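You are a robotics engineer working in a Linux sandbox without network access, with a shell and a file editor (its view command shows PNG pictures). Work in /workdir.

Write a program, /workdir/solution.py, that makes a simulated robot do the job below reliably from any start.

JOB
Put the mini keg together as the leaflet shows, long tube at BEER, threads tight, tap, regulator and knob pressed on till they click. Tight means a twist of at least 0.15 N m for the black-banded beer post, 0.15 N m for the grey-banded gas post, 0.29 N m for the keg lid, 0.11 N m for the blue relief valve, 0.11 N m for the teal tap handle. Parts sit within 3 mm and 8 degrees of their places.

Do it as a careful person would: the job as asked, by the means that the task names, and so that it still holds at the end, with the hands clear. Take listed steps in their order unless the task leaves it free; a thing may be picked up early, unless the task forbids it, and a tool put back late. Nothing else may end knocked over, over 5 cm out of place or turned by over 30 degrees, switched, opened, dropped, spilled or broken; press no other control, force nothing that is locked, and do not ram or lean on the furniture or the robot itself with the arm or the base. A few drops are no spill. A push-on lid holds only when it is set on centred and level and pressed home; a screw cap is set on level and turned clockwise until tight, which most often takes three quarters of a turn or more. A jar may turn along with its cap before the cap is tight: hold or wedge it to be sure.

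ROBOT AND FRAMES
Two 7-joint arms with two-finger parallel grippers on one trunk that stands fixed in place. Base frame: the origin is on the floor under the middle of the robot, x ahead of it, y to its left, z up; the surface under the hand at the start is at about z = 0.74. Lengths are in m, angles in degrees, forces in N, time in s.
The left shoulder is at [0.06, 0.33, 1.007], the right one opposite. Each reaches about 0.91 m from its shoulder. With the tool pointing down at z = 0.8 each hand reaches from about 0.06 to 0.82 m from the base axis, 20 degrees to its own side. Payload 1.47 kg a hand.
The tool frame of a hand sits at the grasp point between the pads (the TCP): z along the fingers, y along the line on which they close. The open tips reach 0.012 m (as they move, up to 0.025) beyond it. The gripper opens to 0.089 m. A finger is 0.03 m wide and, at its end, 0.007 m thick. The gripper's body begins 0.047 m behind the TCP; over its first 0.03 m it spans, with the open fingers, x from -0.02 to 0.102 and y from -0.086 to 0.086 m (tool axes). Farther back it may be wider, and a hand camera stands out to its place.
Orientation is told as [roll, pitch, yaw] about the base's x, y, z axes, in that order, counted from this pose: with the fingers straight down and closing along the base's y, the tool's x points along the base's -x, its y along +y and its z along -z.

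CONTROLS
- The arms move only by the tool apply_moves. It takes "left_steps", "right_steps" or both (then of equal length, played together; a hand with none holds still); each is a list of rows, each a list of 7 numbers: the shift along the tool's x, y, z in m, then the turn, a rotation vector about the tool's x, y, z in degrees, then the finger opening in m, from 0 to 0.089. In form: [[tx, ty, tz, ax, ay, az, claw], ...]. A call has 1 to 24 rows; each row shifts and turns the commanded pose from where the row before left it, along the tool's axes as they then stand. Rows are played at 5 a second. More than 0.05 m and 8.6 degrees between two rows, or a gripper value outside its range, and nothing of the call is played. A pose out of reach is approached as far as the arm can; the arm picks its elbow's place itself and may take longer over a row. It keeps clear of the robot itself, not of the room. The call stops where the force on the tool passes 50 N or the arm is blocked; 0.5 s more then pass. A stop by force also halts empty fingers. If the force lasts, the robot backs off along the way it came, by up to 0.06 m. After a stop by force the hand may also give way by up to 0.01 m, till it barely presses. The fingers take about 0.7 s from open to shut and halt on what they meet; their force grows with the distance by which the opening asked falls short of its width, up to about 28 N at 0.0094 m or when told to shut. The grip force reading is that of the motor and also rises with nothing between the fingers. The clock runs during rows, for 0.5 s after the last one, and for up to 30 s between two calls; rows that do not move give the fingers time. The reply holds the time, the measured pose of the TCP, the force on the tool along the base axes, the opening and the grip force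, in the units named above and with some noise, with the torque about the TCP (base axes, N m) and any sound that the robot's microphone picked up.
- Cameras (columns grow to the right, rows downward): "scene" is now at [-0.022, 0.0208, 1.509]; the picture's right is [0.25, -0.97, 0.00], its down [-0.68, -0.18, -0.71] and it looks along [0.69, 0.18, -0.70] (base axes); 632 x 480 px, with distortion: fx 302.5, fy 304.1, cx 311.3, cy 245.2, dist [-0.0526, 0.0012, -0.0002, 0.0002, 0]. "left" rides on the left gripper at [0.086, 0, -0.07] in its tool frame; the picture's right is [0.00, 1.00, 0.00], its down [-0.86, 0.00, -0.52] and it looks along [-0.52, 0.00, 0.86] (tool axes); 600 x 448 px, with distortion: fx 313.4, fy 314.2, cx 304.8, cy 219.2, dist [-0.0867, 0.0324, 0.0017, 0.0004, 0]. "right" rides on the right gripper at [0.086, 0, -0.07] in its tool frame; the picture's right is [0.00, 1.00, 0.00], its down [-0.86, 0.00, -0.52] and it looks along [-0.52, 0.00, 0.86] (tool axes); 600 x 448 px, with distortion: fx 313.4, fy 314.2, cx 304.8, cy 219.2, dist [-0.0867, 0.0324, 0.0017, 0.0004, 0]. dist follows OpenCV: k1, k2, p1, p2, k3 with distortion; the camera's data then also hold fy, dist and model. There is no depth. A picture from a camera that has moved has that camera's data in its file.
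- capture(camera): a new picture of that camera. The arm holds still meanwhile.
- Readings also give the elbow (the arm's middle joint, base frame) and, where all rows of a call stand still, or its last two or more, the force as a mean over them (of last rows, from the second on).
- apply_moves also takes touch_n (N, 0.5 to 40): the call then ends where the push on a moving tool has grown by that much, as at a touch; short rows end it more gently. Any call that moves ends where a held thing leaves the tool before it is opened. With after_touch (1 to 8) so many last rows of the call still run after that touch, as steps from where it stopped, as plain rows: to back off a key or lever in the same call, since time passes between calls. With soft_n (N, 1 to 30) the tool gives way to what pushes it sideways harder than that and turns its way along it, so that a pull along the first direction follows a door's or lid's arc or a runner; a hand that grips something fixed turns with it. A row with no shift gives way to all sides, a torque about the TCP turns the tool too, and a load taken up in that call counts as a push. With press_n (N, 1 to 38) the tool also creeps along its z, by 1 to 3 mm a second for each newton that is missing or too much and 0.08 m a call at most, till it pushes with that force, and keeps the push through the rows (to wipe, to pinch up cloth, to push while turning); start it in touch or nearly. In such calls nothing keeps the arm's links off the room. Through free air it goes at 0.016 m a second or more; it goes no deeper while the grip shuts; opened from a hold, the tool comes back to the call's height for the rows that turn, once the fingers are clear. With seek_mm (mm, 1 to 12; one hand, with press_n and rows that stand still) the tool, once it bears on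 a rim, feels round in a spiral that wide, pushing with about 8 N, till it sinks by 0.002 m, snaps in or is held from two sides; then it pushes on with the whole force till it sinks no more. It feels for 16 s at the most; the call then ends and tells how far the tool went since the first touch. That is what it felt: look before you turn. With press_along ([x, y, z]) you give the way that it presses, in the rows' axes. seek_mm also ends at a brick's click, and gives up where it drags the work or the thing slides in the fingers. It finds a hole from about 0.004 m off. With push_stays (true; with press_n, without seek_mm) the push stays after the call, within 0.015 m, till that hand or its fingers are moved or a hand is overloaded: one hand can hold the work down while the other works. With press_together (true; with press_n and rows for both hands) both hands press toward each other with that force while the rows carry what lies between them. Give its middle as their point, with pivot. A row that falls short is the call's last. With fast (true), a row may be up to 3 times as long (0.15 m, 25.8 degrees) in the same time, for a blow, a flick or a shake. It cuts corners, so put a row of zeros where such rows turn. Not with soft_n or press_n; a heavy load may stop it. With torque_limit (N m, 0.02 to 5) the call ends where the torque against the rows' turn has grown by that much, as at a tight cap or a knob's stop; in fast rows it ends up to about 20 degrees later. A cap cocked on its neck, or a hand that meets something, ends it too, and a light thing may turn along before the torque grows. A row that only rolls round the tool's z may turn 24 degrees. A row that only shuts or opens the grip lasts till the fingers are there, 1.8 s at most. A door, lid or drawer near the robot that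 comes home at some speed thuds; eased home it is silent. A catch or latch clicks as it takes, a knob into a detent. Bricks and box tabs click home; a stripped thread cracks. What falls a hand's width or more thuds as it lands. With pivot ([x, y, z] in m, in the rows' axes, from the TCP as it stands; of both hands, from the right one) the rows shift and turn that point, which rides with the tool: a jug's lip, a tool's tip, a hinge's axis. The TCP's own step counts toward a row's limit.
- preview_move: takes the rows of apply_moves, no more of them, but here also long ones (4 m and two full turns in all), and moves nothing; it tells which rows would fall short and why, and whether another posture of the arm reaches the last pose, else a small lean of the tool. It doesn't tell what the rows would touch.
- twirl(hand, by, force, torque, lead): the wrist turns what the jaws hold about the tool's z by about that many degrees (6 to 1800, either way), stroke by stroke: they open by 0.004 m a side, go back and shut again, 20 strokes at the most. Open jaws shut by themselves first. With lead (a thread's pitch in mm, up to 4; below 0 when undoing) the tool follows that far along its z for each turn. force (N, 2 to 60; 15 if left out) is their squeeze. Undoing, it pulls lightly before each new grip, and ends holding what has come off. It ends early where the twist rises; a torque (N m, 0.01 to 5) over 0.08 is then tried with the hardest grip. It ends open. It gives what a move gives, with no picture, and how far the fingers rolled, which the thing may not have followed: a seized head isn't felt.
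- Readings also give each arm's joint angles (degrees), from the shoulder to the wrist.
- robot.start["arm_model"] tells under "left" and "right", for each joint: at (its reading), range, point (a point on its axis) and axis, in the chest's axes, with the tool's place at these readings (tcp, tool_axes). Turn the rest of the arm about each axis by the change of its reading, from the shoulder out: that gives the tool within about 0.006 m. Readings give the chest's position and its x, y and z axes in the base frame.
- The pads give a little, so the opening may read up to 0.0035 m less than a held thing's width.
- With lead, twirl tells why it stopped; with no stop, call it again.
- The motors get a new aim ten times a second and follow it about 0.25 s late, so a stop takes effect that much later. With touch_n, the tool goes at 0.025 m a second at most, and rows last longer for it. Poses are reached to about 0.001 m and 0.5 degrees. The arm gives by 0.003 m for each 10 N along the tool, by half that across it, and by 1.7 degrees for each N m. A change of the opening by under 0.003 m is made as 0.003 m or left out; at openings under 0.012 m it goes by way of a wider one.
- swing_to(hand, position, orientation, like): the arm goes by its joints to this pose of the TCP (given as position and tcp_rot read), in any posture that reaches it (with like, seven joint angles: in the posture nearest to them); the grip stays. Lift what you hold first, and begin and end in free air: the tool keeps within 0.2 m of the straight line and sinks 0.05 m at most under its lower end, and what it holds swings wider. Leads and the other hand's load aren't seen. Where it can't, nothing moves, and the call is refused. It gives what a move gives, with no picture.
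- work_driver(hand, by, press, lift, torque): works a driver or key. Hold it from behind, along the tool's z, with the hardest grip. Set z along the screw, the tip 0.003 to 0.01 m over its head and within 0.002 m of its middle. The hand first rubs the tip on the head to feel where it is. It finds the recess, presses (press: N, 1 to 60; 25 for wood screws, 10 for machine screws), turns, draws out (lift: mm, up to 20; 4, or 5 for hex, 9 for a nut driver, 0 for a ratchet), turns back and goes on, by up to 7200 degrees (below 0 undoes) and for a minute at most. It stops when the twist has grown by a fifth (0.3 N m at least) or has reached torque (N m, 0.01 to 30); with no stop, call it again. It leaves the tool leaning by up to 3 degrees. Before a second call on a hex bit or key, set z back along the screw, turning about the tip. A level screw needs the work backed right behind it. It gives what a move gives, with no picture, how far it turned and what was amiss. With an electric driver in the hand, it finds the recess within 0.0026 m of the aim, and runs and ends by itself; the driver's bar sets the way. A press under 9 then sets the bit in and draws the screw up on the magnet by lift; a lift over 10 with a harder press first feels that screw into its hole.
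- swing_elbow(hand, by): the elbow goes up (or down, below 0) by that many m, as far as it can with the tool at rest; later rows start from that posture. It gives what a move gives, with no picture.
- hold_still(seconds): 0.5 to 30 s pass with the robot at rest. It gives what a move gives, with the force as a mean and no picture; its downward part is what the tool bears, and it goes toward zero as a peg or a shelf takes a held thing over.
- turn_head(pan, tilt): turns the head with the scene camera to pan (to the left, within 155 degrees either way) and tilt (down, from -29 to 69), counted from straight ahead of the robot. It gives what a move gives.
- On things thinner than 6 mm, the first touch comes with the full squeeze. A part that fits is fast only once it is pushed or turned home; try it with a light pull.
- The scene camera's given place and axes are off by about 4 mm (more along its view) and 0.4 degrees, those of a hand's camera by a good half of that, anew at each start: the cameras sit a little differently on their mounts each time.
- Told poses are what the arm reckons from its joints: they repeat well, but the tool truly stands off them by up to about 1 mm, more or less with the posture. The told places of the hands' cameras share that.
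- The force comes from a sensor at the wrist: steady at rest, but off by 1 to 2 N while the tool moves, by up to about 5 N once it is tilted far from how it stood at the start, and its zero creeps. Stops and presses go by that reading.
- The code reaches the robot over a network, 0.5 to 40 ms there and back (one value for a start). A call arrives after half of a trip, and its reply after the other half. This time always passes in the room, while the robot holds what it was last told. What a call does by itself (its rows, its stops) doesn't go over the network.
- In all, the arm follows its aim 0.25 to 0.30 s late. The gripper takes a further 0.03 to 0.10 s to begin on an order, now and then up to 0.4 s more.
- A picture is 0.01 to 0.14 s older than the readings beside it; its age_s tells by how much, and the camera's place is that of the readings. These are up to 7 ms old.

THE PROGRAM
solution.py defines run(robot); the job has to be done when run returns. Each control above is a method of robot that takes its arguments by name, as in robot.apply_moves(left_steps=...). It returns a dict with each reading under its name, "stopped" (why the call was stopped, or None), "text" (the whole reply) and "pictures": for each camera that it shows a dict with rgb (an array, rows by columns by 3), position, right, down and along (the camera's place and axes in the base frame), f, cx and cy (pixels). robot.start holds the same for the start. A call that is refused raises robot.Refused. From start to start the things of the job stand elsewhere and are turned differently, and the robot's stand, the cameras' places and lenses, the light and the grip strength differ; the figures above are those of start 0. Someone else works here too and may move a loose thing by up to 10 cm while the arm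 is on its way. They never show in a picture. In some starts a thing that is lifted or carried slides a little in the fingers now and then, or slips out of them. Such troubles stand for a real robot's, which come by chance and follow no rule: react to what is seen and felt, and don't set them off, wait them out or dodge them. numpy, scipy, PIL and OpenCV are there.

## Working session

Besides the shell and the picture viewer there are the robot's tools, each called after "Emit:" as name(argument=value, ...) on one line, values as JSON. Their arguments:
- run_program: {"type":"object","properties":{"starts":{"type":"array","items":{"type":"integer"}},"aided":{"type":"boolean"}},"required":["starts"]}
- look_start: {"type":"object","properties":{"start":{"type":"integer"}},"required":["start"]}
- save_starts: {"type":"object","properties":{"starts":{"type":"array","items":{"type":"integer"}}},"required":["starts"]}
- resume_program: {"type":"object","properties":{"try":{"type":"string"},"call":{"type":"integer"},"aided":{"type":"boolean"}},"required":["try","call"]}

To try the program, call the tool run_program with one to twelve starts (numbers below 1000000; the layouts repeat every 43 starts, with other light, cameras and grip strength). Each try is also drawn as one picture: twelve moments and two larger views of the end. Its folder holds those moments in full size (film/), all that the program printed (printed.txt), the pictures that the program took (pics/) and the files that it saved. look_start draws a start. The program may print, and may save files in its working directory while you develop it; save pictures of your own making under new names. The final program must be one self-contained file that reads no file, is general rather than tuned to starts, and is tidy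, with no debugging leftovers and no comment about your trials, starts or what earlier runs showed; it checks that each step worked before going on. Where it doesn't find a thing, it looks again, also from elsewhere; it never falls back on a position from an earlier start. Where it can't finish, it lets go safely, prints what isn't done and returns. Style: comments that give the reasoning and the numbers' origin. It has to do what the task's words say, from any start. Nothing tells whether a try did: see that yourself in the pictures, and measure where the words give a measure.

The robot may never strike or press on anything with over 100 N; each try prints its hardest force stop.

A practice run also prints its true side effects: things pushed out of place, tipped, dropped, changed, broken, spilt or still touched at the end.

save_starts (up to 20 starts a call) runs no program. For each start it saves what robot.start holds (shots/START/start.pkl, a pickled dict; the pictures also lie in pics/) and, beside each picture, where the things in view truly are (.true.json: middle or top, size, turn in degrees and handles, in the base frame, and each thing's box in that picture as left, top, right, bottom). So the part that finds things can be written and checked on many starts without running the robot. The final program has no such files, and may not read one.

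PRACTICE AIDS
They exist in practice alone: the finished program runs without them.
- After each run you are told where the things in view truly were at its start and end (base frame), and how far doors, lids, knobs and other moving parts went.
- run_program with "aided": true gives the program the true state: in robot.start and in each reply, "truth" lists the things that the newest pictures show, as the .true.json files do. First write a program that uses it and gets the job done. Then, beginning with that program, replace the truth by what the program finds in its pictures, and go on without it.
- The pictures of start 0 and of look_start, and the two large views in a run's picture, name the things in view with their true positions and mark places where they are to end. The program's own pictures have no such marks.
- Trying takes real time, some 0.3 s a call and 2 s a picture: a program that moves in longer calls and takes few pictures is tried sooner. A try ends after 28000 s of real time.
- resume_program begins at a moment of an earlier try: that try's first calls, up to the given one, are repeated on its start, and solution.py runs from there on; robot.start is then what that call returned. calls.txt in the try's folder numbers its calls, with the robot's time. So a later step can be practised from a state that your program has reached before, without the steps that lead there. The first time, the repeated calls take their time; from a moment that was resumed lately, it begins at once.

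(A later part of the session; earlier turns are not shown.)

```bash
cd /workdir; cat src/c_view.py; head -c 20000 src/d_fit.py
```

```text
# ---------------------------------------------------------------------------------------------- pictures

WOOD = np.array([0.22, -0.5])


class View:
    """One picture, freed of its distortion, with maps of edge direction and of paint."""

    def __init__(self, picture, mount=np.zeros(6), hand=None, cast=np.zeros(2)):
        self.hand = hand  # position and axes of the tool that bears the camera
        self.cast = cast  # the tint of bare metal, as this camera sees it in this light
        self.focal = np.array([picture["f"], picture.get("fy", picture["f"])])
        self.centre = np.array([picture["cx"], picture["cy"]])
        # A hand camera's told place is up to 3 mm at odds with the told TCP, by which the arm is steered.
        position, axes = (hand[0] + hand[1] @ CAMERA, hand[1] @ CAMERA_AXES) if hand else (
            np.array(picture["position"], float), np.column_stack([picture["right"], picture["down"], picture["along"]]))
        left, _, right = np.linalg.svd(axes)
        self.told = position, left @ right
        self.remount(mount)
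        lens = np.array([[self.focal[0], 0, self.centre[0]], [0, self.focal[1], self.centre[1]], [0, 0, 1]])
        size = picture["rgb"].shape[1::-1]
        maps = cv2.initUndistortRectifyMap(lens, np.array(picture.get("dist", np.zeros(5))), None, lens, size, cv2.CV_32F)
        self.rgb = cv2.remap(picture["rgb"], *maps, cv2.INTER_CUBIC, borderMode=cv2.BORDER_REPLICATE).astype(np.float32)
        self.open = np.ones(self.rgb.shape[:2], np.float32)
        self.edges = {False: self.edge_map(1.0), True: self.edge_map(0.0)}
        logs = np.log(cv2.GaussianBlur(self.rgb, (0, 0), 0.7).clip(0) + 4)
        self.light, self.tint = logs.max(2), logs[..., ::2] - logs[..., 1:2]  # red and blue over green

    def remount(self, mount):
        """Applies the mount's error: a shift and a turn in the camera's own axes."""
        position, axes = self.told
        self.position = position + axes @ mount[:3]
        self.axes = axes @ Rotation.from_rotvec(mount[3:]).as_matrix()

    def edge_map(self, blur):
        """Edge direction as a doubled-angle vector whose length saturates with the relative contrast."""
        smooth = cv2.GaussianBlur(self.rgb, (0, 0), 0.7)
        local = cv2.GaussianBlur(self.rgb.mean(2), (0, 0), 3)[..., None] + 12
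        gx, gy = (cv2.Scharr(smooth, cv2.CV_32F, *d, scale=1 / 32) / local for d in ((1, 0), (0, 1)))
        tensor = np.dstack([(gx * gx - gy * gy).sum(2), 2 * (gx * gy).sum(2), (gx * gx + gy * gy).sum(2)])
        if blur:
            tensor = cv2.GaussianBlur(tensor, (0, 0), blur)
        power = tensor[..., 2:] + 1e-9
        return tensor[..., :2] / (np.sqrt(power) * (np.sqrt(power) + 0.12) if not blur else power + 0.08 ** 2)

    @cached_property
    def detail(self):
        """The light without its slow changes."""
        return self.light - cv2.GaussianBlur(self.light, (0, 0), 6)

    @cached_property
    def paints(self):
        """How much each pixel looks like each of PAINTS. The wood's tint lies at about WOOD from that of
        bare metal, less where it shines; so its tint, like the light, is taken from the surroundings."""
        def surroundings(image, scale):
            small = cv2.resize(image * scale, None, fx=0.25, fy=0.25).clip(0, 255).astype(np.uint8)
            return cv2.resize(cv2.medianBlur(small, 25), image.shape[::-1]) / np.float32(scale)

        def ramp(value, low, high):
            return np.clip((value - low) / (high - low), 0, 1)

        light, (red, blue) = self.light - surroundings(self.light, 45), np.moveaxis(self.tint - self.cast, 2, 0).astype(np.float32)
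        woody = (red * WOOD[0] + blue * WOOD[1]) / (WOOD @ WOOD)
        wood = np.maximum(surroundings(woody, 100), 0.6)
        plain = ramp(woody / wood, 0.7, 0.35) * ramp(blue, 0.55, 0.35) * ramp(abs(red), 0.3, 0.18)
        dark, pale = ramp(light, -0.45, -1.0), plain * ramp(light, -1.1, -0.7)
        return np.stack([plain * ramp(light, -1.8, -1.3), dark, np.maximum(plain, ramp(light, -0.2, -0.6) * ramp(red, 0.35, 0.25)),
                         np.maximum(pale, dark), plain * ramp(light, -0.2, 0.15),
                         ramp(red, 0.55, 0.75), ramp(blue, 0.3, 0.55) * ramp(red, -0.15, -0.4),
                         ramp(red, -0.3, -0.6) * ramp(abs(blue - 0.1), 0.45, 0.25),
                         ramp(woody - wood, 0.5, 1.2) * ramp(light, -0.25, 0.05) * ramp(red, 0.42, 0.3)]).astype(np.float32)

    def hide(self, points):
        """Leaves the outline of these points out of all matching."""
        cv2.fillConvexPoly(self.open, cv2.convexHull(self.project(points).clip(-5e3, 5e3).astype(np.int32)), 0)

    def hide_nose(self, piece):
        """Leaves out a spout or gauge that stands before its part's body; tells whether there is one."""
        noses = [shape.skin(foot, axis) for shape, foot, axis in piece.solids() if axis is piece.nose and axis @ unit(self.position - foot) > 0.2]
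        for points in noses:
            self.hide(points)
        return bool(noses)

    def project(self, points):
        x, y, z = self.axes.T @ points.reshape(-1, 3).T - (self.position @ self.axes)[:, None]
        z = np.maximum(z, 1e-3)
        pixels = np.stack([x / z * self.focal[0] + self.centre[0], y / z * self.focal[1] + self.centre[1]], -1)
        return pixels.reshape(*points.shape[:-1], 2)

    @staticmethod
    def sample(image, pixels):
        return cv2.remap(image, pixels.astype(np.float32), None, cv2.INTER_LINEAR)

    def frames(self, shape, feet, axes, fine):
        """Groups poses by the angle under which they are seen; yields their indices, frames and template."""
        sight = self.position - feet - axes * shape.height / 2
        distance = np.linalg.norm(sight, axis=1)
        along = (sight * axes).sum(1)
        toward = unit(sight - axes * along[:, None] + 1e-9)
        frames = np.stack([toward, np.cross(axes, toward), axes], 1)
        angle = np.degrees(np.arccos(np.clip(along / distance, -1, 1)))
        # A fine search is local, so one template serves it and the score has no jumps.
        angle = np.full(len(feet), np.round(np.median(angle) / 2) * 2) if fine else np.round(angle / 8) * 8
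        reach = round(float(np.median(distance)), 2) if fine else 0.3
        for value in np.unique(angle):
            group = np.flatnonzero(angle == value)
            for chunk in np.array_split(group, len(group) // 4000 + 1):
                yield chunk, frames[chunk], shape.template(value, reach, fine)

    def follows(self, points, tangents, fine, hidden_too=False):
        """For each set of points on lines: how well the picture's edges follow them (-1 to 1), and the share in view."""
        pixels = self.project(points)
        run = self.project(points + tangents) - pixels
        length = np.linalg.norm(run, axis=-1) + 1e-6
        shown = length if hidden_too else self.sample(self.open, pixels) * length
        edge = self.sample(self.edges[fine], pixels)
        agree = edge[..., 0] * (run[..., 1] ** 2 - run[..., 0] ** 2) - 2 * edge[..., 1] * run[..., 0] * run[..., 1]
        return (agree / length ** 2 * shown).sum(1) / (shown.sum(1) + 1e-6), shown.sum(1) / length.sum(1)

    def match(self, shape, feet, axes, fine=False):
        """The same for the outline of a shape in each of many poses."""
        fit, seen = np.zeros(len(feet)), np.zeros(len(feet))
        for index, frames, (points, tangents, *_) in self.frames(shape, feet, np.broadcast_to(axes, feet.shape), fine):
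            fit[index], seen[index] = self.follows(feet[index, None] + points @ frames, tangents @ frames, fine)
        return fit, seen

    def colour(self, shape, feet, axes):
        """For each pose, the share of the surface that has the right paint. Polished steel mirrors
        the wood from its sides, so it counts only where it faces up."""
        share = np.zeros(len(feet))
        height, width = self.open.shape
        for index, frames, (_, _, points, normals, paints) in self.frames(shape, feet, np.broadcast_to(axes, feet.shape), False):
            pixels = np.round(self.project(feet[index, None] + points @ frames)).astype(int)
            column, row = pixels[..., 0].clip(0, width - 1), pixels[..., 1].clip(0, height - 1)
            weight = np.where((paints == 0) & (frames[:, :, 2] @ normals.T < 0.7), 0, self.open[row, column])
            weight *= (column == pixels[..., 0]) & (row == pixels[..., 1])
            share[index] = (self.paints[paints, row, column] * weight).sum(1) / (weight.sum(1) + 0.3)
        return share


# ---------------------------------------------------------------------------------------------- finding things

def search(score, start, stages):
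    """Grid searches, each round the best of the one before. A stage tells whether it uses the fine
    edges, then a span and a step for each parameter. Returns the best parameters and their score."""
    for fine, *ranges in stages:
        grid = start + mesh(*[around(*pair) for pair in ranges])
        values = score(grid, fine)
        start = grid[values.argmax()]
    return start, values.max()


def flat_stages(span, *still):
    """Stages for a search in x and y down to 0.1 mm; a pixel is about 0.5 mm at close range."""
    return [(fine, (reach, step), (reach, step), *still)
            for fine, reach, step in ((False, span, 0.7 * MM), (True, 1.2 * MM, 0.3 * MM), (True, 0.3 * MM, 0.1 * MM))]


def locate(view, shape, foot, span, axis=UP):
    """The shape's place near that foot, at the same height, and how well it fits there."""
    def score(feet, fine):
        fit, seen = view.match(shape, feet, axis, fine)
        return fit * np.minimum(seen / 0.6, 1)
    return search(score, foot, flat_stages(span, (0, 1)))


def finger_tip(views):
    """The pixel at which the tip of the shut fingers shows, the same in all pictures of one hand."""
    points = SHUT_TIP + np.vstack([mesh([0], [-6.2, 6.2], np.arange(-13, 0, 2)), mesh([0], [-5.5, -4, -2.5, 2.5, 4, 5.5], [0])]) * MM
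    tangents = np.array([[0, 0, 2]] * 14 + [[0, 2, 0]] * 6) * MM

    def score(shifts, fine):
        return sum(view.follows(view.hand[0] + (points + shifts[:, None]) @ view.hand[1].T, tangents @ view.hand[1].T, fine, True)[0]
                   for view in views)
    shift, _ = search(score, np.zeros(3), [(False, (0, 1), (0.007, 0.3 * MM), (0.011, 0.5 * MM)),
                                           (True, (0, 1), (0.5 * MM, 0.05 * MM), (MM, 0.1 * MM))])
    return views[0].project(views[0].hand[0] + views[0].hand[1] @ (SHUT_TIP + shift))


class Keg:
    """Where the keg stands (x, y and the way its back faces) and what is on it so far."""
    # Points over its two labels, which are 36 by 20 mm. Nothing ever covers both, so it is followed by them.
    LABELS = np.vstack([mesh(around(0.011, 1.1 * MM), around(0.019, 1.2 * MM), [0]) + [-0.04, side * 0.055, 0] for side in (-1, 1)])

    def __init__(self):
        self.place = np.zeros(3)
        self.lettering = None  # how the labels look
        self.done = []  # the steps whose parts are on it
        self.tops = {BEER: (PORT, DECK), MIDDLE: (NECK, DECK), GAS: (PORT, DECK)}  # shape and its foot's height

    def site(self, site, z, places=None):
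        places = self.place if places is None else places
        return places * [1, 1, 0] + site * level(places[..., 2] + 90) + z * UP

    def columns(self):
        middle, back, left = self.site(MIDDLE, 0), level(self.place[2]), level(self.place[2] + 90)
        yield [*middle[:2], *middle[:2], 0.102, DECK]
        rim = middle + 0.0995 * level(np.arange(0, 361, 20.0))
        yield from ([*a[:2], *b[:2], 0.003, 0.908] for a, b in zip(rim, rim[1:]))
        yield [*(middle + 0.09 * back + 0.045 * left)[:2], *(middle + 0.09 * back - 0.045 * left)[:2], 0.014, 0.947]
        for site, radius, top in ((BEER, PORT.radius, DECK + FLANGE.height), (MIDDLE, NECK.radius, DECK + NECK.height), (GAS, PORT.radius, DECK + FLANGE.height)):
            yield [*self.site(site, 0)[:2], *self.site(site, 0)[:2], radius, top]
        for step in self.done:
            yield from self.part(step, step.home).columns() if "tube" not in step.kind else ()

    def part(self, step, height):
        """A step's part over its place, with its foot at that height and its spout or gauge to the front."""
        return Piece(step.kind, self.site(step.site, height), UP, level(self.place[2] + 180) if step.kind in NOSES else None)

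    def deck(self, margin):
        """Spots all over its free top, 4 mm apart, that keep that margin from its three openings."""
        middle = self.site(MIDDLE, DECK)
        spots = middle + square_grid(0.092, 0.004)
        gaps = np.min([apart(spots, self.site(site, 0)) - shape.radius for site, (shape, _) in self.tops.items()], 0)
        return spots[(apart(spots, middle) < 0.094) & (gaps > margin) & (clearance(spots[:, None] + 0.006 * UP, self.columns()) > min(margin, 0))]

    def hides(self, eye, points):
        """Whether the lines of sight to these points run through the barrel."""
        middle, sight = self.site(MIDDLE, 0), eye - points
        below_top = np.clip((DECK - points[:, 2]) / sight[:, 2], 0, 1)
        nearest = ((middle - points) * sight)[:, :2].sum(1) / ((sight[:, :2] ** 2).sum(1) + 1e-9)
        return (apart(points + sight * np.clip(nearest, 0, below_top)[:, None], middle) < 0.102) & (below_top > 0)

    def add(self, step):
        self.done.append(step)
        if step.kind != "gasket":
            self.tops[step.site] = (FLANGE, DECK) if "tube" in step.kind else (SHAPES[step.kind], step.home)

    def spot(self, view):
        """Finds the barrel anywhere on the table in front of the robot, in the head's picture. Tells whether it was seen."""
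        def score(feet, fine):
            fit, seen = view.match(BARREL, feet, UP, fine)
            return fit * seen
        foot, fit = search(score, np.array([0.6, 0, TABLE]),
                           [(False, (0.27, 0.003), (0.4, 0.003), (0, 1)), (True, (0.003, MM), (0.003, MM), (0, 1))])
        if fit > 0.3:
            self.place[:2] = foot[:2]
        return fit > 0.3

    def fit(self, views, span, turn):
        """Fits its place, within that span and turn, to the outlines of its three openings."""
        def score(places, fine):
            fits = np.array([view.match(shape, self.site(site, z, places), UP, fine)
                             for view in views for site, (shape, z) in self.tops.items()])
            return fits.prod(1).sum(0) / (fits[:, 1].sum(0) + 0.5)
        self.place, _ = search(score, self.place, [(False, (span, 1.5 * MM), (span, 1.5 * MM), (turn, 1.5)),
                                                   (True, (1.2 * MM, 0.4 * MM), (1.2 * MM, 0.4 * MM), (1, 0.5))])

    def labels(self, view, places, every=1):
        """What the picture shows where the labels would be for each place, and how much of it is in view."""
        pixels = view.project(self.site(MIDDLE, DECK, places)[:, None] + self.LABELS[::every] @ level_frames(places[:, 2]))
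        return view.sample(view.detail, pixels), view.sample(view.open, pixels)

    def learn(self, views):
        looks, shown = np.moveaxis([self.labels(view, self.place[None]) for view in views], 1, 0)
        self.lettering = ((looks * shown).sum(0) / (shown.sum(0) + 0.1))[0]

    def follow(self, view, span, turn, least=0.6):
        """Finds the keg again within that span and turn, by the correlation of its labels with how they looked
        at first. That is over 0.9 where both show well, and under 0.8 at any wrong place. Tells whether it was seen."""
        def score(places, fine):
            scores, every = [], 1 if fine else 5
            for chunk in np.array_split(places, len(places) // 2000 + 1):
                (look, shown), known = self.labels(view, chunk, every), self.lettering[::every]
                power = np.maximum(shown @ known ** 2, 0.3 * known @ known) * ((shown * look ** 2).sum(1) + 1e-6)
                scores.append((shown * look) @ known / np.sqrt(power))
            return np.concatenate(scores)
        place, fit = search(score, self.place, [(False, (span, 1.5 * MM), (span, 1.5 * MM), (turn, 1.5))] + [
            (True, (3 * step * MM, step * MM), (3 * step * MM, step * MM), (min(turn, 3 * step), step)) for step in (0.45, 0.12)])
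        if fit > least:
            self.place = place
        return fit > least

    def cast(self, views):
        """The tint of the bare plate before and behind the neck."""
        points = self.site(MIDDLE, DECK) + 0.05 * level(self.place[2] + np.append(around(45, 5), 180 + around(20, 5)))
        pixels = [view.project(points)[None] for view in views]
        return np.median(np.vstack([view.sample(view.tint, at)[view.sample(view.open, at) > 0.9] for view, at in zip(views, pixels)]), 0)

    def calibrate(self, views, tip):
        """Fits the keg's place together with the error of the camera's mount, which views from three
        sides and the pixel of the shut fingers' tip tell apart. The mount is off by some 3 mm and
        0.005 rad; the finger tip is good to half a pixel, the keg, through the arm's own errors, to one."""
        unknowns = np.append(np.zeros(6), self.place)
        for span in (0.009, 0.002):
            sightings = []
            for view in views:
                for site, (shape, z) in self.tops.items():
                    foot, fit = locate(view, shape, self.site(site, z), span)
                    if fit > 0.25:
                        sightings.append((view, site, z + shape.height, view.project(foot + UP * shape.height)))

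            def misfit(x):
                for view in views:
                    view.remount(x[:6])
                pixels = [view.project(self.site(site, z, x[6:])) - pixel for view, site, z, pixel in sightings]
                fingers = views[0].project(views[0].hand[0] + views[0].hand[1] @ SHUT_TIP) - tip
                return np.concatenate([np.ravel(pixels), fingers / 0.5, x[:3] / 0.003, x[3:6] / 0.005])

            if len(sightings) < 6:
                raise Mishap("the keg's openings were not seen")
            unknowns = least_squares(misfit, unknowns, x_scale=[MM] * 8 + [0.1], loss="soft_l1", f_scale=2).x
            misfit(unknowns)
            self.place = unknowns[6:]
        return unknowns[:6]


class Leaflet:
    """The leaflet leans back by 30 degrees on a riser 0.1 high, which stands out 5 mm before it and 10 beside it;
    parts can stand close to that. Its place is the middle of its lower edge and the way its back faces."""
    CORNERS = np.array([[0, -0.212, 0.84], [0, 0.212, 0.84], [0.153, 0.212, 1.105], [0.153, -0.212, 1.105]])

    def __init__(self):
        self.place = np.array([2.0, 0, 0])

    def fit(self, views, near):
        """Finds it about there, by where its pale sheet borders on wood: by the tints just inside and outside its edges."""
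        sides = np.roll(self.CORNERS, -1, 0) - self.CORNERS
        edges = self.CORNERS + sides * np.arange(0.025, 1, 0.05)[:, None, None]
        inward = np.array([1, -1])[:, None, None, None] * unit(np.roll(sides, -1, 0))

        def contrast(view, inner, outer):
            pale = view.tint[..., 1] - view.tint[..., 0]
            shown = view.sample(view.open, inner) * view.sample(view.open, outer)
            return ((view.sample(pale, inner) - view.sample(pale, outer)).clip(-0.4, 0.4) * shown).sum(1)

        def score(places, fine):
            points = (edges + inward * (0.0025 if fine else 0.006)).reshape(2, 1, -1, 3)
            points = (places * [1, 1, 0])[:, None] + points @ level_frames(places[:, 2])
            return sum(contrast(view, *view.project(points)) for view in views)
        self.place, _ = search(score, near, [(False, (0.08, 0.006), (0.15, 0.006), (12, 2)),
                                             (True, (0.006, MM), (0.008, 2 * MM), (2, 0.5))])

    def clearance(self, points):
        offset = points - self.place * [1, 1, 0]
        back, aside, z = offset @ level(self.place[2]) + 0.005, offset @ level(self.place[2] + 90), points[..., 2]
        face = np.maximum(np.maximum(-back, z - 1.105), (z - 0.84) * 0.5 - back * 0.866)
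        return np.maximum(face, abs(aside) - 0.222).min(1)


def likeness(views, keg, kind, feet, axes=UP, noses=None):
    """How much the pictures look as if that part stood there: edge fit times paint, averaged over the
    views that show the place. About 0.5 for the right part, under 0.25 for bare wood."""
    shape, axes = SHAPES[kind], np.broadcast_to(axes, feet.shape)

    def measure(view, near):
        fit, seen = view.match(shape, feet[near], axes[near])
        fit *= np.minimum(seen / 0.6, 1)
        fit *= view.colour(shape, feet[near], axes[near])
        if noses is None or noses[0, 2] < -0.7:  # a gauge that it rests on is mostly hidden
            return fit * (1 if noses is None else 0.9)
        nose, out, height = NOSES[kind]
        roots = (feet + axes * height + noses * out)[near]
        more, shown = view.match(nose, roots, noses[near])
        return fit * (0.7 + 1.2 * more * shown * (0.3 + 0.7 * view.colour(nose, roots, noses[near])))
    return averaged(views, keg, feet + 0.8 * shape.height * axes, measure)


def averaged(views, keg, points, measure):
    """The mean of a measure over the views that show each point. The measure takes a view and the points' indices."""
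    total, count = np.zeros(len(points)), np.full(len(points), 0.3)
    for view in views:
        pixels = view.project(points)
        near = np.flatnonzero(((pixels > 4) & (pixels < np.subtract(view.open.shape[::-1], 5))).all(1))
        near = near[(view.open[tuple(pixels[near].T[::-1].astype(int))] > 0) & ~keg.hides(view.position, points[near])]
        if len(near):
            total[near] += measure(view, near)
            count[near] += 1
    return total / count


def occupied(views, keg, spots):
    """The spots over which, at the height of a lying part, most views show something else than wood."""
    points = spots + 0.009 * UP

    def painted(view, near):
        return cv2.dilate(view.paints.max(0), np.ones((5, 5)))[tuple(view.project(points[near]).T[::-1].astype(int))]
    return spots[averaged(views, keg, points, painted) > 0.5]


def sightings(views, keg, kind, spots, attitude):
    """The likeliest places among the spots for a part in that attitude, each with its score."""
    shape = SHAPES[kind]
    headings = np.arange(0, 360, np.degrees(0.008 / max(shape.height, shape.radius))) if attitude[0] % 180 else [0]
    places = np.column_stack([np.repeat(spots, len(headings), 0), np.tile(headings, len(spots))])
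    feet, axes, _ = resting(kind, places, attitude)
    paint = averaged(views, keg, feet + 0.8 * shape.height * axes, lambda view, near: view.colour(shape, feet[near], axes[near]))
    places, found = places[paint > 0.25], []
    if not len(places):
        return found
    scores = likeness(views, keg, kind, *resting(kind, places, attitude)[:2])
    places = (places[np.argsort(-scores)[:400], None] + mesh([-MM, MM], [-MM, MM], [0], [0])).reshape(-1, 4)
    scores = likeness(views, keg, kind, *resting(kind, places, attitude)[:2])
    while len(found) < 4 and scores.max() > 0.05:
        place = places[scores.argmax()]
        scores[(apart(places, place) < 0.015) & (abs(wrap(places[:, 3] - place[3])) < 90)] = 0
        found.append(refit(views, keg, Piece.at(kind, place, attitude), 0.002))
    return found


def way_up(view, piece):
    """A standing part the way up that a close picture shows. Its foot has a rim that its top lacks: that of its bore or its stem."""
    shape, under, out = piece.shape, piece.place[:3], level(np.arange(0, 360, 10.0))
    foot, _ = locate(view, shape, under + shape.height * UP, 0.006, -UP)
    rims = foot + square_grid(1.5 * MM, 0.3 * MM)[:, None] + out * (shape.bores[0] or shape.radius_at(MM))
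    # The valve's chamfer runs close to where its stem would be; on the other parts nothing does.
    if view.follows(rims, np.cross(UP, out) * MM, True)[0].max() > (0.5 if piece.kind == "valve" else 0.16):
        return Piece(piece.kind, foot, -UP)
    return piece if piece.upright else Piece(piece.kind, locate(view, shape, under, 0.006)[0])


def pallor(views, keg, post):
    """How much the pictures speak for the grey band (over 0) or the black one (under 0). The band is set against the
    steel over it, which gets the same light. In the light's logarithm the grey band is about 0.2 darker than that,
    the black one 1.3, or 0.7 where it shows only a pixel wide. The wider it shows, the more a picture counts."""
    total = 0.0
    for view in views:
        foot, fit = locate(view, POST, post.foot, 2.8 * MM, post.axis)
        _, (frame,), _ = next(view.frames(POST, foot[None], post.axis[None], True))
        rings = view.project(foot + np.array([POST.radius_at(z) * level(around(80, 10)) + z * UP for z in (0.022, 0.031)]) @ frame)
        if fit > 0.36 and view.sample(view.open, rings).mean() > 0.95 and not keg.hides(view.position, post.middle[None])[0]:
            band, steel = np.log(view.sample(view.rgb, rings).clip(0) + 4).mean(2)
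            width = np.linalg.norm(view.project(foot + 0.025 * post.axis) - view.project(foot + 0.018 * post.axis))
            total += (np.median(band - steel) + np.interp(width, [1, 3], [0.45, 0.8])) * min(width / 3, 2)
    return total


def share_out(found, kinds):
    """Gives each kind one of the sighted things, so that the scores' sum is highest."""
    things, scores, pieces = [], np.zeros((len(kinds), len(found))), {}
    for score, piece in sorted(found, key=lambda pair: -pair[0]):
        core = piece.foot + piece.axis * np.linspace(0, piece.shape.height, 9)[:, None]
        same = [index for index, other in enumerate(things) if clearance(core[None], other.columns())[0] < piece.shape.radius / 2]
        things += [] if same else [piece]
        thing = same[0] if same else len(things) - 1
        for row in np.flatnonzero(np.array(kinds) == piece.kind):
            if (row, thing) not in pieces:
                scores[row, thing], pieces[row, thing] = score, piece
    return [pieces[pair] for pair in zip(*linear_sum_assignment(-scores)) if pair in pieces]


def hole_area(view, top):
    """How many square millimetres within 6.5 mm of that point are more like the darkest there than like the steel."""
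    disc = square_grid(0.007, 0.5 * MM)
    light = view.sample(view.light, view.project(top + disc[apart(disc, np.zeros(3)) < 0.0065])[None])[0]
    return (light < np.percentile(light, [3, 60]).mean()).sum() * 0.25


def part_on(view, keg, step):
    """The part as it stands on its place, or None. It has to show in outline and paint, and about as well as what it covers.
    A tube shows by the hole, which it narrows from some 40 to 19 square millimetres; a poppet by its white cap over that hole."""
    below, height = keg.tops[step.site]
    shape, home = (FLANGE, DECK) if "tube" in step.kind else (SHAPES[step.kind], step.home)
    offsets = mesh(around(1.5 * MM, 0.5 * MM), around(1.5 * MM, 0.5 * MM), np.arange(0, 0.012, MM))
    feet = keg.site(step.site, home) + offsets
    fits = view.match(shape, feet, UP, True)[0] - 10 * offsets[:, 2] - 30 * apart(offsets, np.zeros(3))
    fit, foot = fits.max(), feet[fits.argmax()]
    paint = view.colour(shape, foot[None], UP)[0]
    covered = locate(view, below, keg.site(step.site, height), MM)[1] if below.radius < shape.radius + 1.5 * MM else 0
    if "tube" in step.kind:
        there = fit > 0.27 and hole_area(view, foot + shape.height * UP) < 27
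    else:
        there = paint > 0.85 if step.kind == "poppet" else fit * paint > 0.1 and fit > covered - 0.12
    return Piece(step.kind, foot + (step.home - home) * UP) if there else None


def gasket_on(view, keg, step):
    """The gasket round the neck as a picture from the side shows it, or None. It has 1 mm of play. So it lies flat,
    or wedges at about 13 degrees, or hangs on the neck's rim, the steeper the farther it is off toward its low side."""
    shape, (neck, _) = SHAPES[step.kind], locate(view, NECK, keg.site(MIDDLE, DECK), 1.4 * MM)
    view.hide(neck + NECK.height * UP + (NECK.radius + MM) * level(np.arange(0, 360, 15.0)))
    x, y, low, lean = mesh(around(MM, 0.5 * MM), around(MM, 0.5 * MM), np.arange(0, 360, 15.0), [0, 13, 16, 18, 20]).T
    sine, off = np.sin(np.radians(lean))[:, None], (lean[:, None] - 16).clip(0) * MM
    axes = level(low) * sine + UP * np.sqrt(1 - sine ** 2)
    feet = neck + np.column_stack([x, y, 
```

```bash
cd /workdir; tail -c +20001 src/d_fit.py; cat src/e_arm.py
```

```text
shape.radius * sine]) + level(low) * (off - sine * shape.height / 2)
    fits, paint = view.match(shape, feet, axes)[0], view.colour(shape, feet, axes)
    best = (fits * paint).argmax()
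    return Piece(step.kind, feet[best], axes[best]) if paint[best] > 0.5 else None


def in_hand(view, hold):
    """The held part as the picture shows it, in the tool frame. The pads keep it in their middle, but it can tip
    between them, and a tube, which hangs by its thin flange, can lean either way. The picture tells how far the part
    is off across the line of sight. The first millimetre of that is the grip's own error; more means that it slid down."""
    (position, axes), held = view.hand, hold.piece
    along, height = unit(np.cross(held.axis, [0, 1, 0])), hold.lowest + 0.005
    hangs = "tube" in held.kind
    view.hide_nose(held.moved(axes, position))
    across = along if hangs else unit(np.cross([0, 1, 0], held.middle - CAMERA))

    def posed(x):
        axis = Rotation.from_rotvec(np.outer(x[:, 1], [0, 1, 0]) + np.outer(x[:, 2], along), degrees=True).apply(held.axis)
        return held.foot + np.outer(x[:, 0], across) + (held.axis - axis) * height, axis

    def score(x, fine):
        feet, axis = posed(x)
        feet = position + feet @ axes.T
        fit, seen = view.match(held.shape, feet, axis @ axes.T, fine)
        if hangs:  # a tube's end is little of its outline, but it alone tells the lean toward the camera
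            out = level(np.linspace(-60, 60, 7)) @ [unit(along * along[0]), [0, 1, 0], [0, 0, 0]] @ axes.T
            fit += 0.3 * view.follows(feet[:, None] + 3.8 * MM * out, np.cross(axes @ held.axis, out) * MM, fine)[0]
        return fit * (seen if hangs else np.minimum(seen / 0.6, 1)) - 0.02 * (abs(x[:, 0]) / 0.002 + np.hypot(x[:, 1], x[:, 2]).clip(0, 12) / 2)
    coarse = [(0.003, 0.5 * MM), (8, 0.4), (8, 0.4)] if hangs else [(0.006, 0.5 * MM), (48, 1.5), (0, 1)]
    best, fit = search(score, np.zeros(3), [(False, *coarse), (True, *[(min(span, step), step / 3) for span, step in coarse])])
    (foot,), (axis,) = posed(best[None])
    if held.shape.ring:  # its wall is drawn to the pads' middle from any side
        foot = foot - across * best[0]
    elif not hangs:
        sideways, downward = along @ across, -held.axis @ across
        slide = max(best[0] - sideways * MM, 0) * max(downward, 0) / (downward ** 2 + 0.05)
        foot += along * (best[0] - slide * downward) * sideways / (sideways ** 2 + 0.1) - held.axis * slide - across * best[0]
    return Piece(held.kind, foot, axis, held.nose) if fit > 0.2 else held


def refit(views, keg, piece, span, turn=180):
    """Fits a part's place within that span and turn. Returns its score and the part."""
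    def score(places, fine, nosed=True):
        feet, axes, noses = resting(piece.kind, places, piece.attitude)
        return likeness(views, keg, piece.kind, feet, axes, noses if nosed else None)

    def stage(reach, step, *heading):
        return False, (reach, step), (reach, step), (0, 1), heading
    if piece.lying:
        place, fit = search(score, piece.place, [stage(span, MM, min(turn, 15), 3), stage(MM, 0.5 * MM, 2, 1)])
    else:
        place, fit = search(lambda places, fine: score(places, fine, False), piece.place, [stage(span, 0.7 * MM, 0, 1)])
        if piece.nose is not None:
            place, fit = search(score, place, [stage(MM, MM, turn, 4), stage(0, 1, 3, 1)])
    return fit, Piece.at(piece.kind, place, piece.attitude)


# ---------------------------------------------------------------------------------------------- the arms

class Arm:
    """One arm with its camera."""

    def __init__(self, robot, side):
        self.robot, self.side, self.sign = robot, side, 1 if side == "left" else -1
        self.shoulder = np.array([0.06, 0.33 * self.sign, 1.007])
        self.home = np.array([0.34, 0.58 * self.sign, 1.1, 30.0 * self.sign, 0])  # out of the way
        self.reply = robot.start
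        self.aim = self.position, self.axes  # the commanded pose, which the rows build on
        self.claw = min(self.gap, 0.089)
        self.mount, self.cast = np.zeros(6), np.zeros(2)  # how its camera sits and tints
        self.held = None  # the part in the fingers, in the tool frame
        self.parked = False
        self.clicked = False
        self.misses = np.zeros((0, 5))  # poses at which something went wrong

    def reading(self, name):
        return np.array(self.reply[f"{self.side}_{name}"], float)

    @property
    def gap(self):
        return float(self.reading("finger_gap"))

    @property
    def position(self):
        return self.reading("position")

    @property
    def axes(self):
        return Rotation.from_euler("xyz", self.reading("tcp_rot"), degrees=True).as_matrix() * [-1, 1, -1]

    @property
    def pose(self):
        """The commanded pose. Its heading is not wrapped: it counts the turns of the last joint."""
        position, axes = self.aim
        rough = self.azimuth(position) + self.sign * self.reading("joint angles")[6]
        heading = rough + wrap(bearing(axes[:, 1]) + 90 - rough)
        return np.array([*position, heading, np.degrees(np.arctan2(axes[2, 0], -axes[2, 2]))])

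    @property
    def load(self):
        """The held part in the base frame."""
        return self.held.moved(self.axes, self.position)

    def grips(self, width):
        """Whether the fingers stand at that width, or on anything. The pads give, and a hexagon is 4 mm wider over its corners."""
        return self.gap > 0.003 if width is None else abs(self.gap - width) < min(0.005, 0.3 * width)

    def missed(self, pose, why):
        """Notes a pose, so that others are preferred from now on, and gives the mishap."""
        self.misses = np.vstack([self.misses, pose])
        return Mishap(why)

    def azimuth(self, points):
        return bearing(points[..., :3] - self.shoulder)

    def stretch(self, poses):
        """How far shoulder and wrist are apart. The wrist lies 0.247 behind the TCP and 0.076 beside the tool's axis."""
        fingers = axes_of(poses)[..., 2]
        span = poses[..., :3] - 0.247 * fingers - self.shoulder
        along = (span * fingers).sum(-1)
        return np.hypot(np.linalg.norm(span - along[..., None] * fingers, axis=-1) - 0.076, along)

    def wrist(self, poses):
        """The bend of the wrist and the turn of the last joint with the elbow up. Upper arm and forearm are
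        0.298 and 0.351 long, and the forearm's axis dips by 12.7 degrees more than its line."""
        axes = axes_of(poses)
        fingers, forearm = axes[..., 2], poses[..., :3] - self.shoulder
        for _ in range(4):
            outward = unit(forearm - fingers * (forearm * fingers).sum(-1, keepdims=True))
            span = poses[..., :3] - 0.247 * fingers - 0.076 * outward - self.shoulder
            length = np.linalg.norm(span, axis=-1)
            corner = np.arccos(np.clip((length ** 2 + 0.351 ** 2 - 0.298 ** 2) / (2 * 0.351 * length), -1, 1))
            forearm = tool_axes(bearing(span), 90 - 12.7 + np.degrees(np.arcsin(span[..., 2] / length) - corner))[..., 2]
        bend = np.degrees(np.arccos(np.clip((forearm * fingers).sum(-1), -1, 1)))
        return bend, np.degrees(np.arctan2((forearm * axes[..., 1]).sum(-1), (forearm * axes[..., 0]).sum(-1)))

    def supple(self, poses):
        """Whether the wrist gets to each pose with some room: the last joint has 175 degrees either way, and
        a wrist that comes out straight may bend on to the wrong side."""
        bend, turn = self.wrist(poses)
        return (bend > 14) & (abs(turn) < WRIST)

    def crossing(self, poses):
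        """How far the wrist is over on the other side, or too close before the trunk; there the elbow folds over."""
        wrist = poses[..., :3] - 0.247 * axes_of(poses)[..., 2]
        across = -self.sign * wrist[..., 1]
        return np.maximum(across - 0.1, np.minimum(0.32 - wrist[..., 0], across + 0.25))

    def within_reach(self, poses):
        """Draws poses that lie too far out toward the shoulder."""
        poses = poses.copy()
        for _ in range(8):
            excess = np.maximum(self.stretch(poses) - REACH, 0)
            poses[..., :3] -= level(self.azimuth(poses)) * excess[..., None]
        return poses

    def points(self, poses, gap, extra=()):
        """The hand, further points of the tool frame, and the underside of the forearm at each pose."""
        axes = axes_of(poses)
        hand = poses[:, None, :3] + np.vstack([hand_points(round(gap, 3)), *extra]) @ axes.transpose(0, 2, 1)
        fingers = axes[:, :, 2]
        back = self.shoulder - poses[:, :3] + 0.247 * fingers
        wrist = self.shoulder - back + 0.076 * unit(back - fingers * (back * fingers).sum(1, keepdims=True))
        # The forearm is 45 mm in radius; the elbow lies at least 60 mm over the middle of the line to the shoulder.
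        spine = wrist[:, None] + (self.shoulder + 0.12 * UP - wrist)[:, None] * np.linspace(0, 0.5, 8)[:, None]
        across = unit(np.cross(back, UP))[:, None]
        return np.hstack([hand] + [spine + 0.045 * (across * np.sin(a) - UP * np.cos(a)) for a in (-1.4, -0.7, 0, 0.7, 1.4)])

    def call(self, control, aim=None, free=False, **arguments):
        """The aim is reckoned from the rows, since under load the arm stands off it; a stop puts it where the
        tool is. In free air the arm rests within 0.5 mm of it, and it is drawn a third of the way to the reading."""
        try:
            self.reply = getattr(self.robot, control)(**arguments)
        except self.robot.Refused as refusal:
            raise Mishap(f"{control} was refused: {refusal}")
        self.aim, stopped = (self.position, self.axes), self.reply["stopped"]
        self.clicked |= any(sound in self.reply["text"].partition("heard:")[2] for sound in ("snap", "click"))
        if aim and not stopped:
            shift, turn = self.position - aim[0], Rotation.from_matrix(aim[1].T @ self.axes).as_rotvec()
            if not free:
                self.aim = aim
            elif np.linalg.norm(shift) < 0.002 and np.linalg.norm(turn) < 0.025:
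                self.aim = aim[0] + shift / 3, aim[1] @ Rotation.from_rotvec(turn / 3).as_matrix()
        if self.held and "left the tool" in (stopped or ""):
            kind, self.held = self.held.kind, None
            raise Mishap(f"the {kind} slipped out")
        return stopped

    def play(self, poses, claws=None, **options):
        """Goes through the poses; returns why it was stopped, or None."""
        return self.send([(pose[:3], axes_of(pose)) for pose in poses], claws, **options)

    def send(self, frames, claws=None, **options):
        self.parked = False
        claws = np.broadcast_to(self.claw if claws is None else claws, len(frames)).clip(0, 0.089)
        for first in range(0, len(frames), 24):
            rows, (position, axes) = [], self.aim
            for (there, turned), self.claw in zip(frames[first:first + 24], claws[first:]):
                turn = Rotation.from_matrix(axes.T @ turned).as_rotvec(degrees=True)
                rows.append(np.round([*axes.T @ (there - position), *turn, self.claw], 6).tolist())
                position, axes = there, turned
            stopped = self.call("apply_moves", (position, axes), **{f"{self.side}_steps": rows}, **options)
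            if stopped:
                return stopped
        return None

    def stay(self, rows=2, claw=None, **options):
        """Rows that stand still: to work the fingers, to press, or to read a mean force."""
        return self.send([self.aim] * rows, claw, **options)

    def line(self, goal, stride=0.03, turn=7.0, settle=0, **options):
        """Moves straight to the pose."""
        return self.play(between(self.pose, goal, stride, turn) + [goal] * settle, **options)

    def lower(self, depth, force, stride=0.002):
        """Goes straight down until it touches something with that force; tells whether it did."""
        return self.line(shifted(self.pose, -depth * UP), stride, touch_n=force) is not None

    def press(self, force, **options):
        """Presses straight down and lets up again."""
        self.stay(1 if options else 8, press_n=force, press_along=(self.axes.T @ -UP).tolist(), **options)
        # The arm gives by 0.3 mm a newton along the tool and by half that across it, so the aim lies beyond the reading.
        load = self.axes.T @ self.reading("contact_force")
        self.aim = self.position - self.axes @ (load * [0.15, 0.15, 0.3]) * MM, self.axes
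        self.send([(self.position, self.axes)] * 2)
        if self.reading("contact_force")[2] > 6:
            self.line(shifted(self.pose, self.reading("contact_force")[2] * 0.3 * MM * UP), settle=1)

    def pull(self):
        """Tells by a light pull whether the part in the fingers is fast; if it is not, it ends lifted by 10 mm."""
        down, height = self.pose, self.position[2]
        fast = self.line(shifted(down, 0.01 * UP), 1.25 * MM, touch_n=5) is not None and self.position[2] < height + 0.004
        if fast:
            self.line(np.append(at_height(down, min(height, self.position[2])), down[3:]))
        return fast

    def twist(self, point):
        """The torque on the hand about the upright through that point, against a clockwise turn."""
        return (self.reading("wrist_torque") + np.cross(self.position - point, self.reading("contact_force")))[2]

    def sort_joints(self):
        """The elbow wanders as the arm works, which uses up the wrist's range, and a wrist that has come out straight
        may have bent on to the wrong side. Both are put right only high up, since the forearm swings about meanwhile."""
        joints = self.reading("joint angles")
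        if joints[5] < 0:
            self.line(self.within_reach(shifted(self.pose, (1.17 - self.position[2]) * UP)), free=True)
            rotation = Rotation.from_matrix(axes_of(self.home) * [-1, 1, -1]).as_euler("xyz", degrees=True)
            with suppress(Mishap):
                self.call("swing_to", hand=self.side, position=[*self.home[:2], 1.17], orientation=rotation.tolist(),
                          like=[-42, -10, 0, 90, 0, 100, 0])
        elif 40 < abs(joints[2]) < 90 and self.position[2] > 0.96:
            self.call("swing_elbow", hand=self.side, by=0.3)

    def look(self):
        """A picture from the hand, with the fingers left out of all matching."""
        self.reply = {**self.reply, **self.robot.capture(camera=self.side)}
        view = View(self.reply["pictures"][self.side], self.mount, (self.position, self.axes), self.cast)
        for box in finger_boxes(self.gap):
            view.hide(self.position + corners(box + np.array([[-MM], [MM]])) @ self.axes.T)
        return view

    def viewpoint(self, target, heading, tilt, height):
        """A pose with the camera at that height over the target, which then shows above the finger tips."""
        axes = tool_axes(heading, tilt)
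        sight = axes @ unit(np.array([-0.34, 0, 1]))
        return self.within_reach(np.array([*target + sight * height / sight[2] - axes @ CAMERA, heading, tilt], float))


def between(start, goal, stride, turn):
    """Poses in even steps from just after the start to the goal."""
    change = goal - start
    count = int(np.ceil(max(np.linalg.norm(change[:3]) / stride, np.hypot(*change[3:]) / turn, 1)))
    return [start + change * share for share in np.arange(1, count + 1) / count]


def through(corners, stride, turn):
    """Poses along the corners, with a pause at each, so that it is not cut."""
    path = []
    for here, there in zip(corners, corners[1:]):
        if abs(there - here).max() > 0.002:
            path += between(here, there, stride, turn) + [there]
    return np.array(path + corners[-1:])
```

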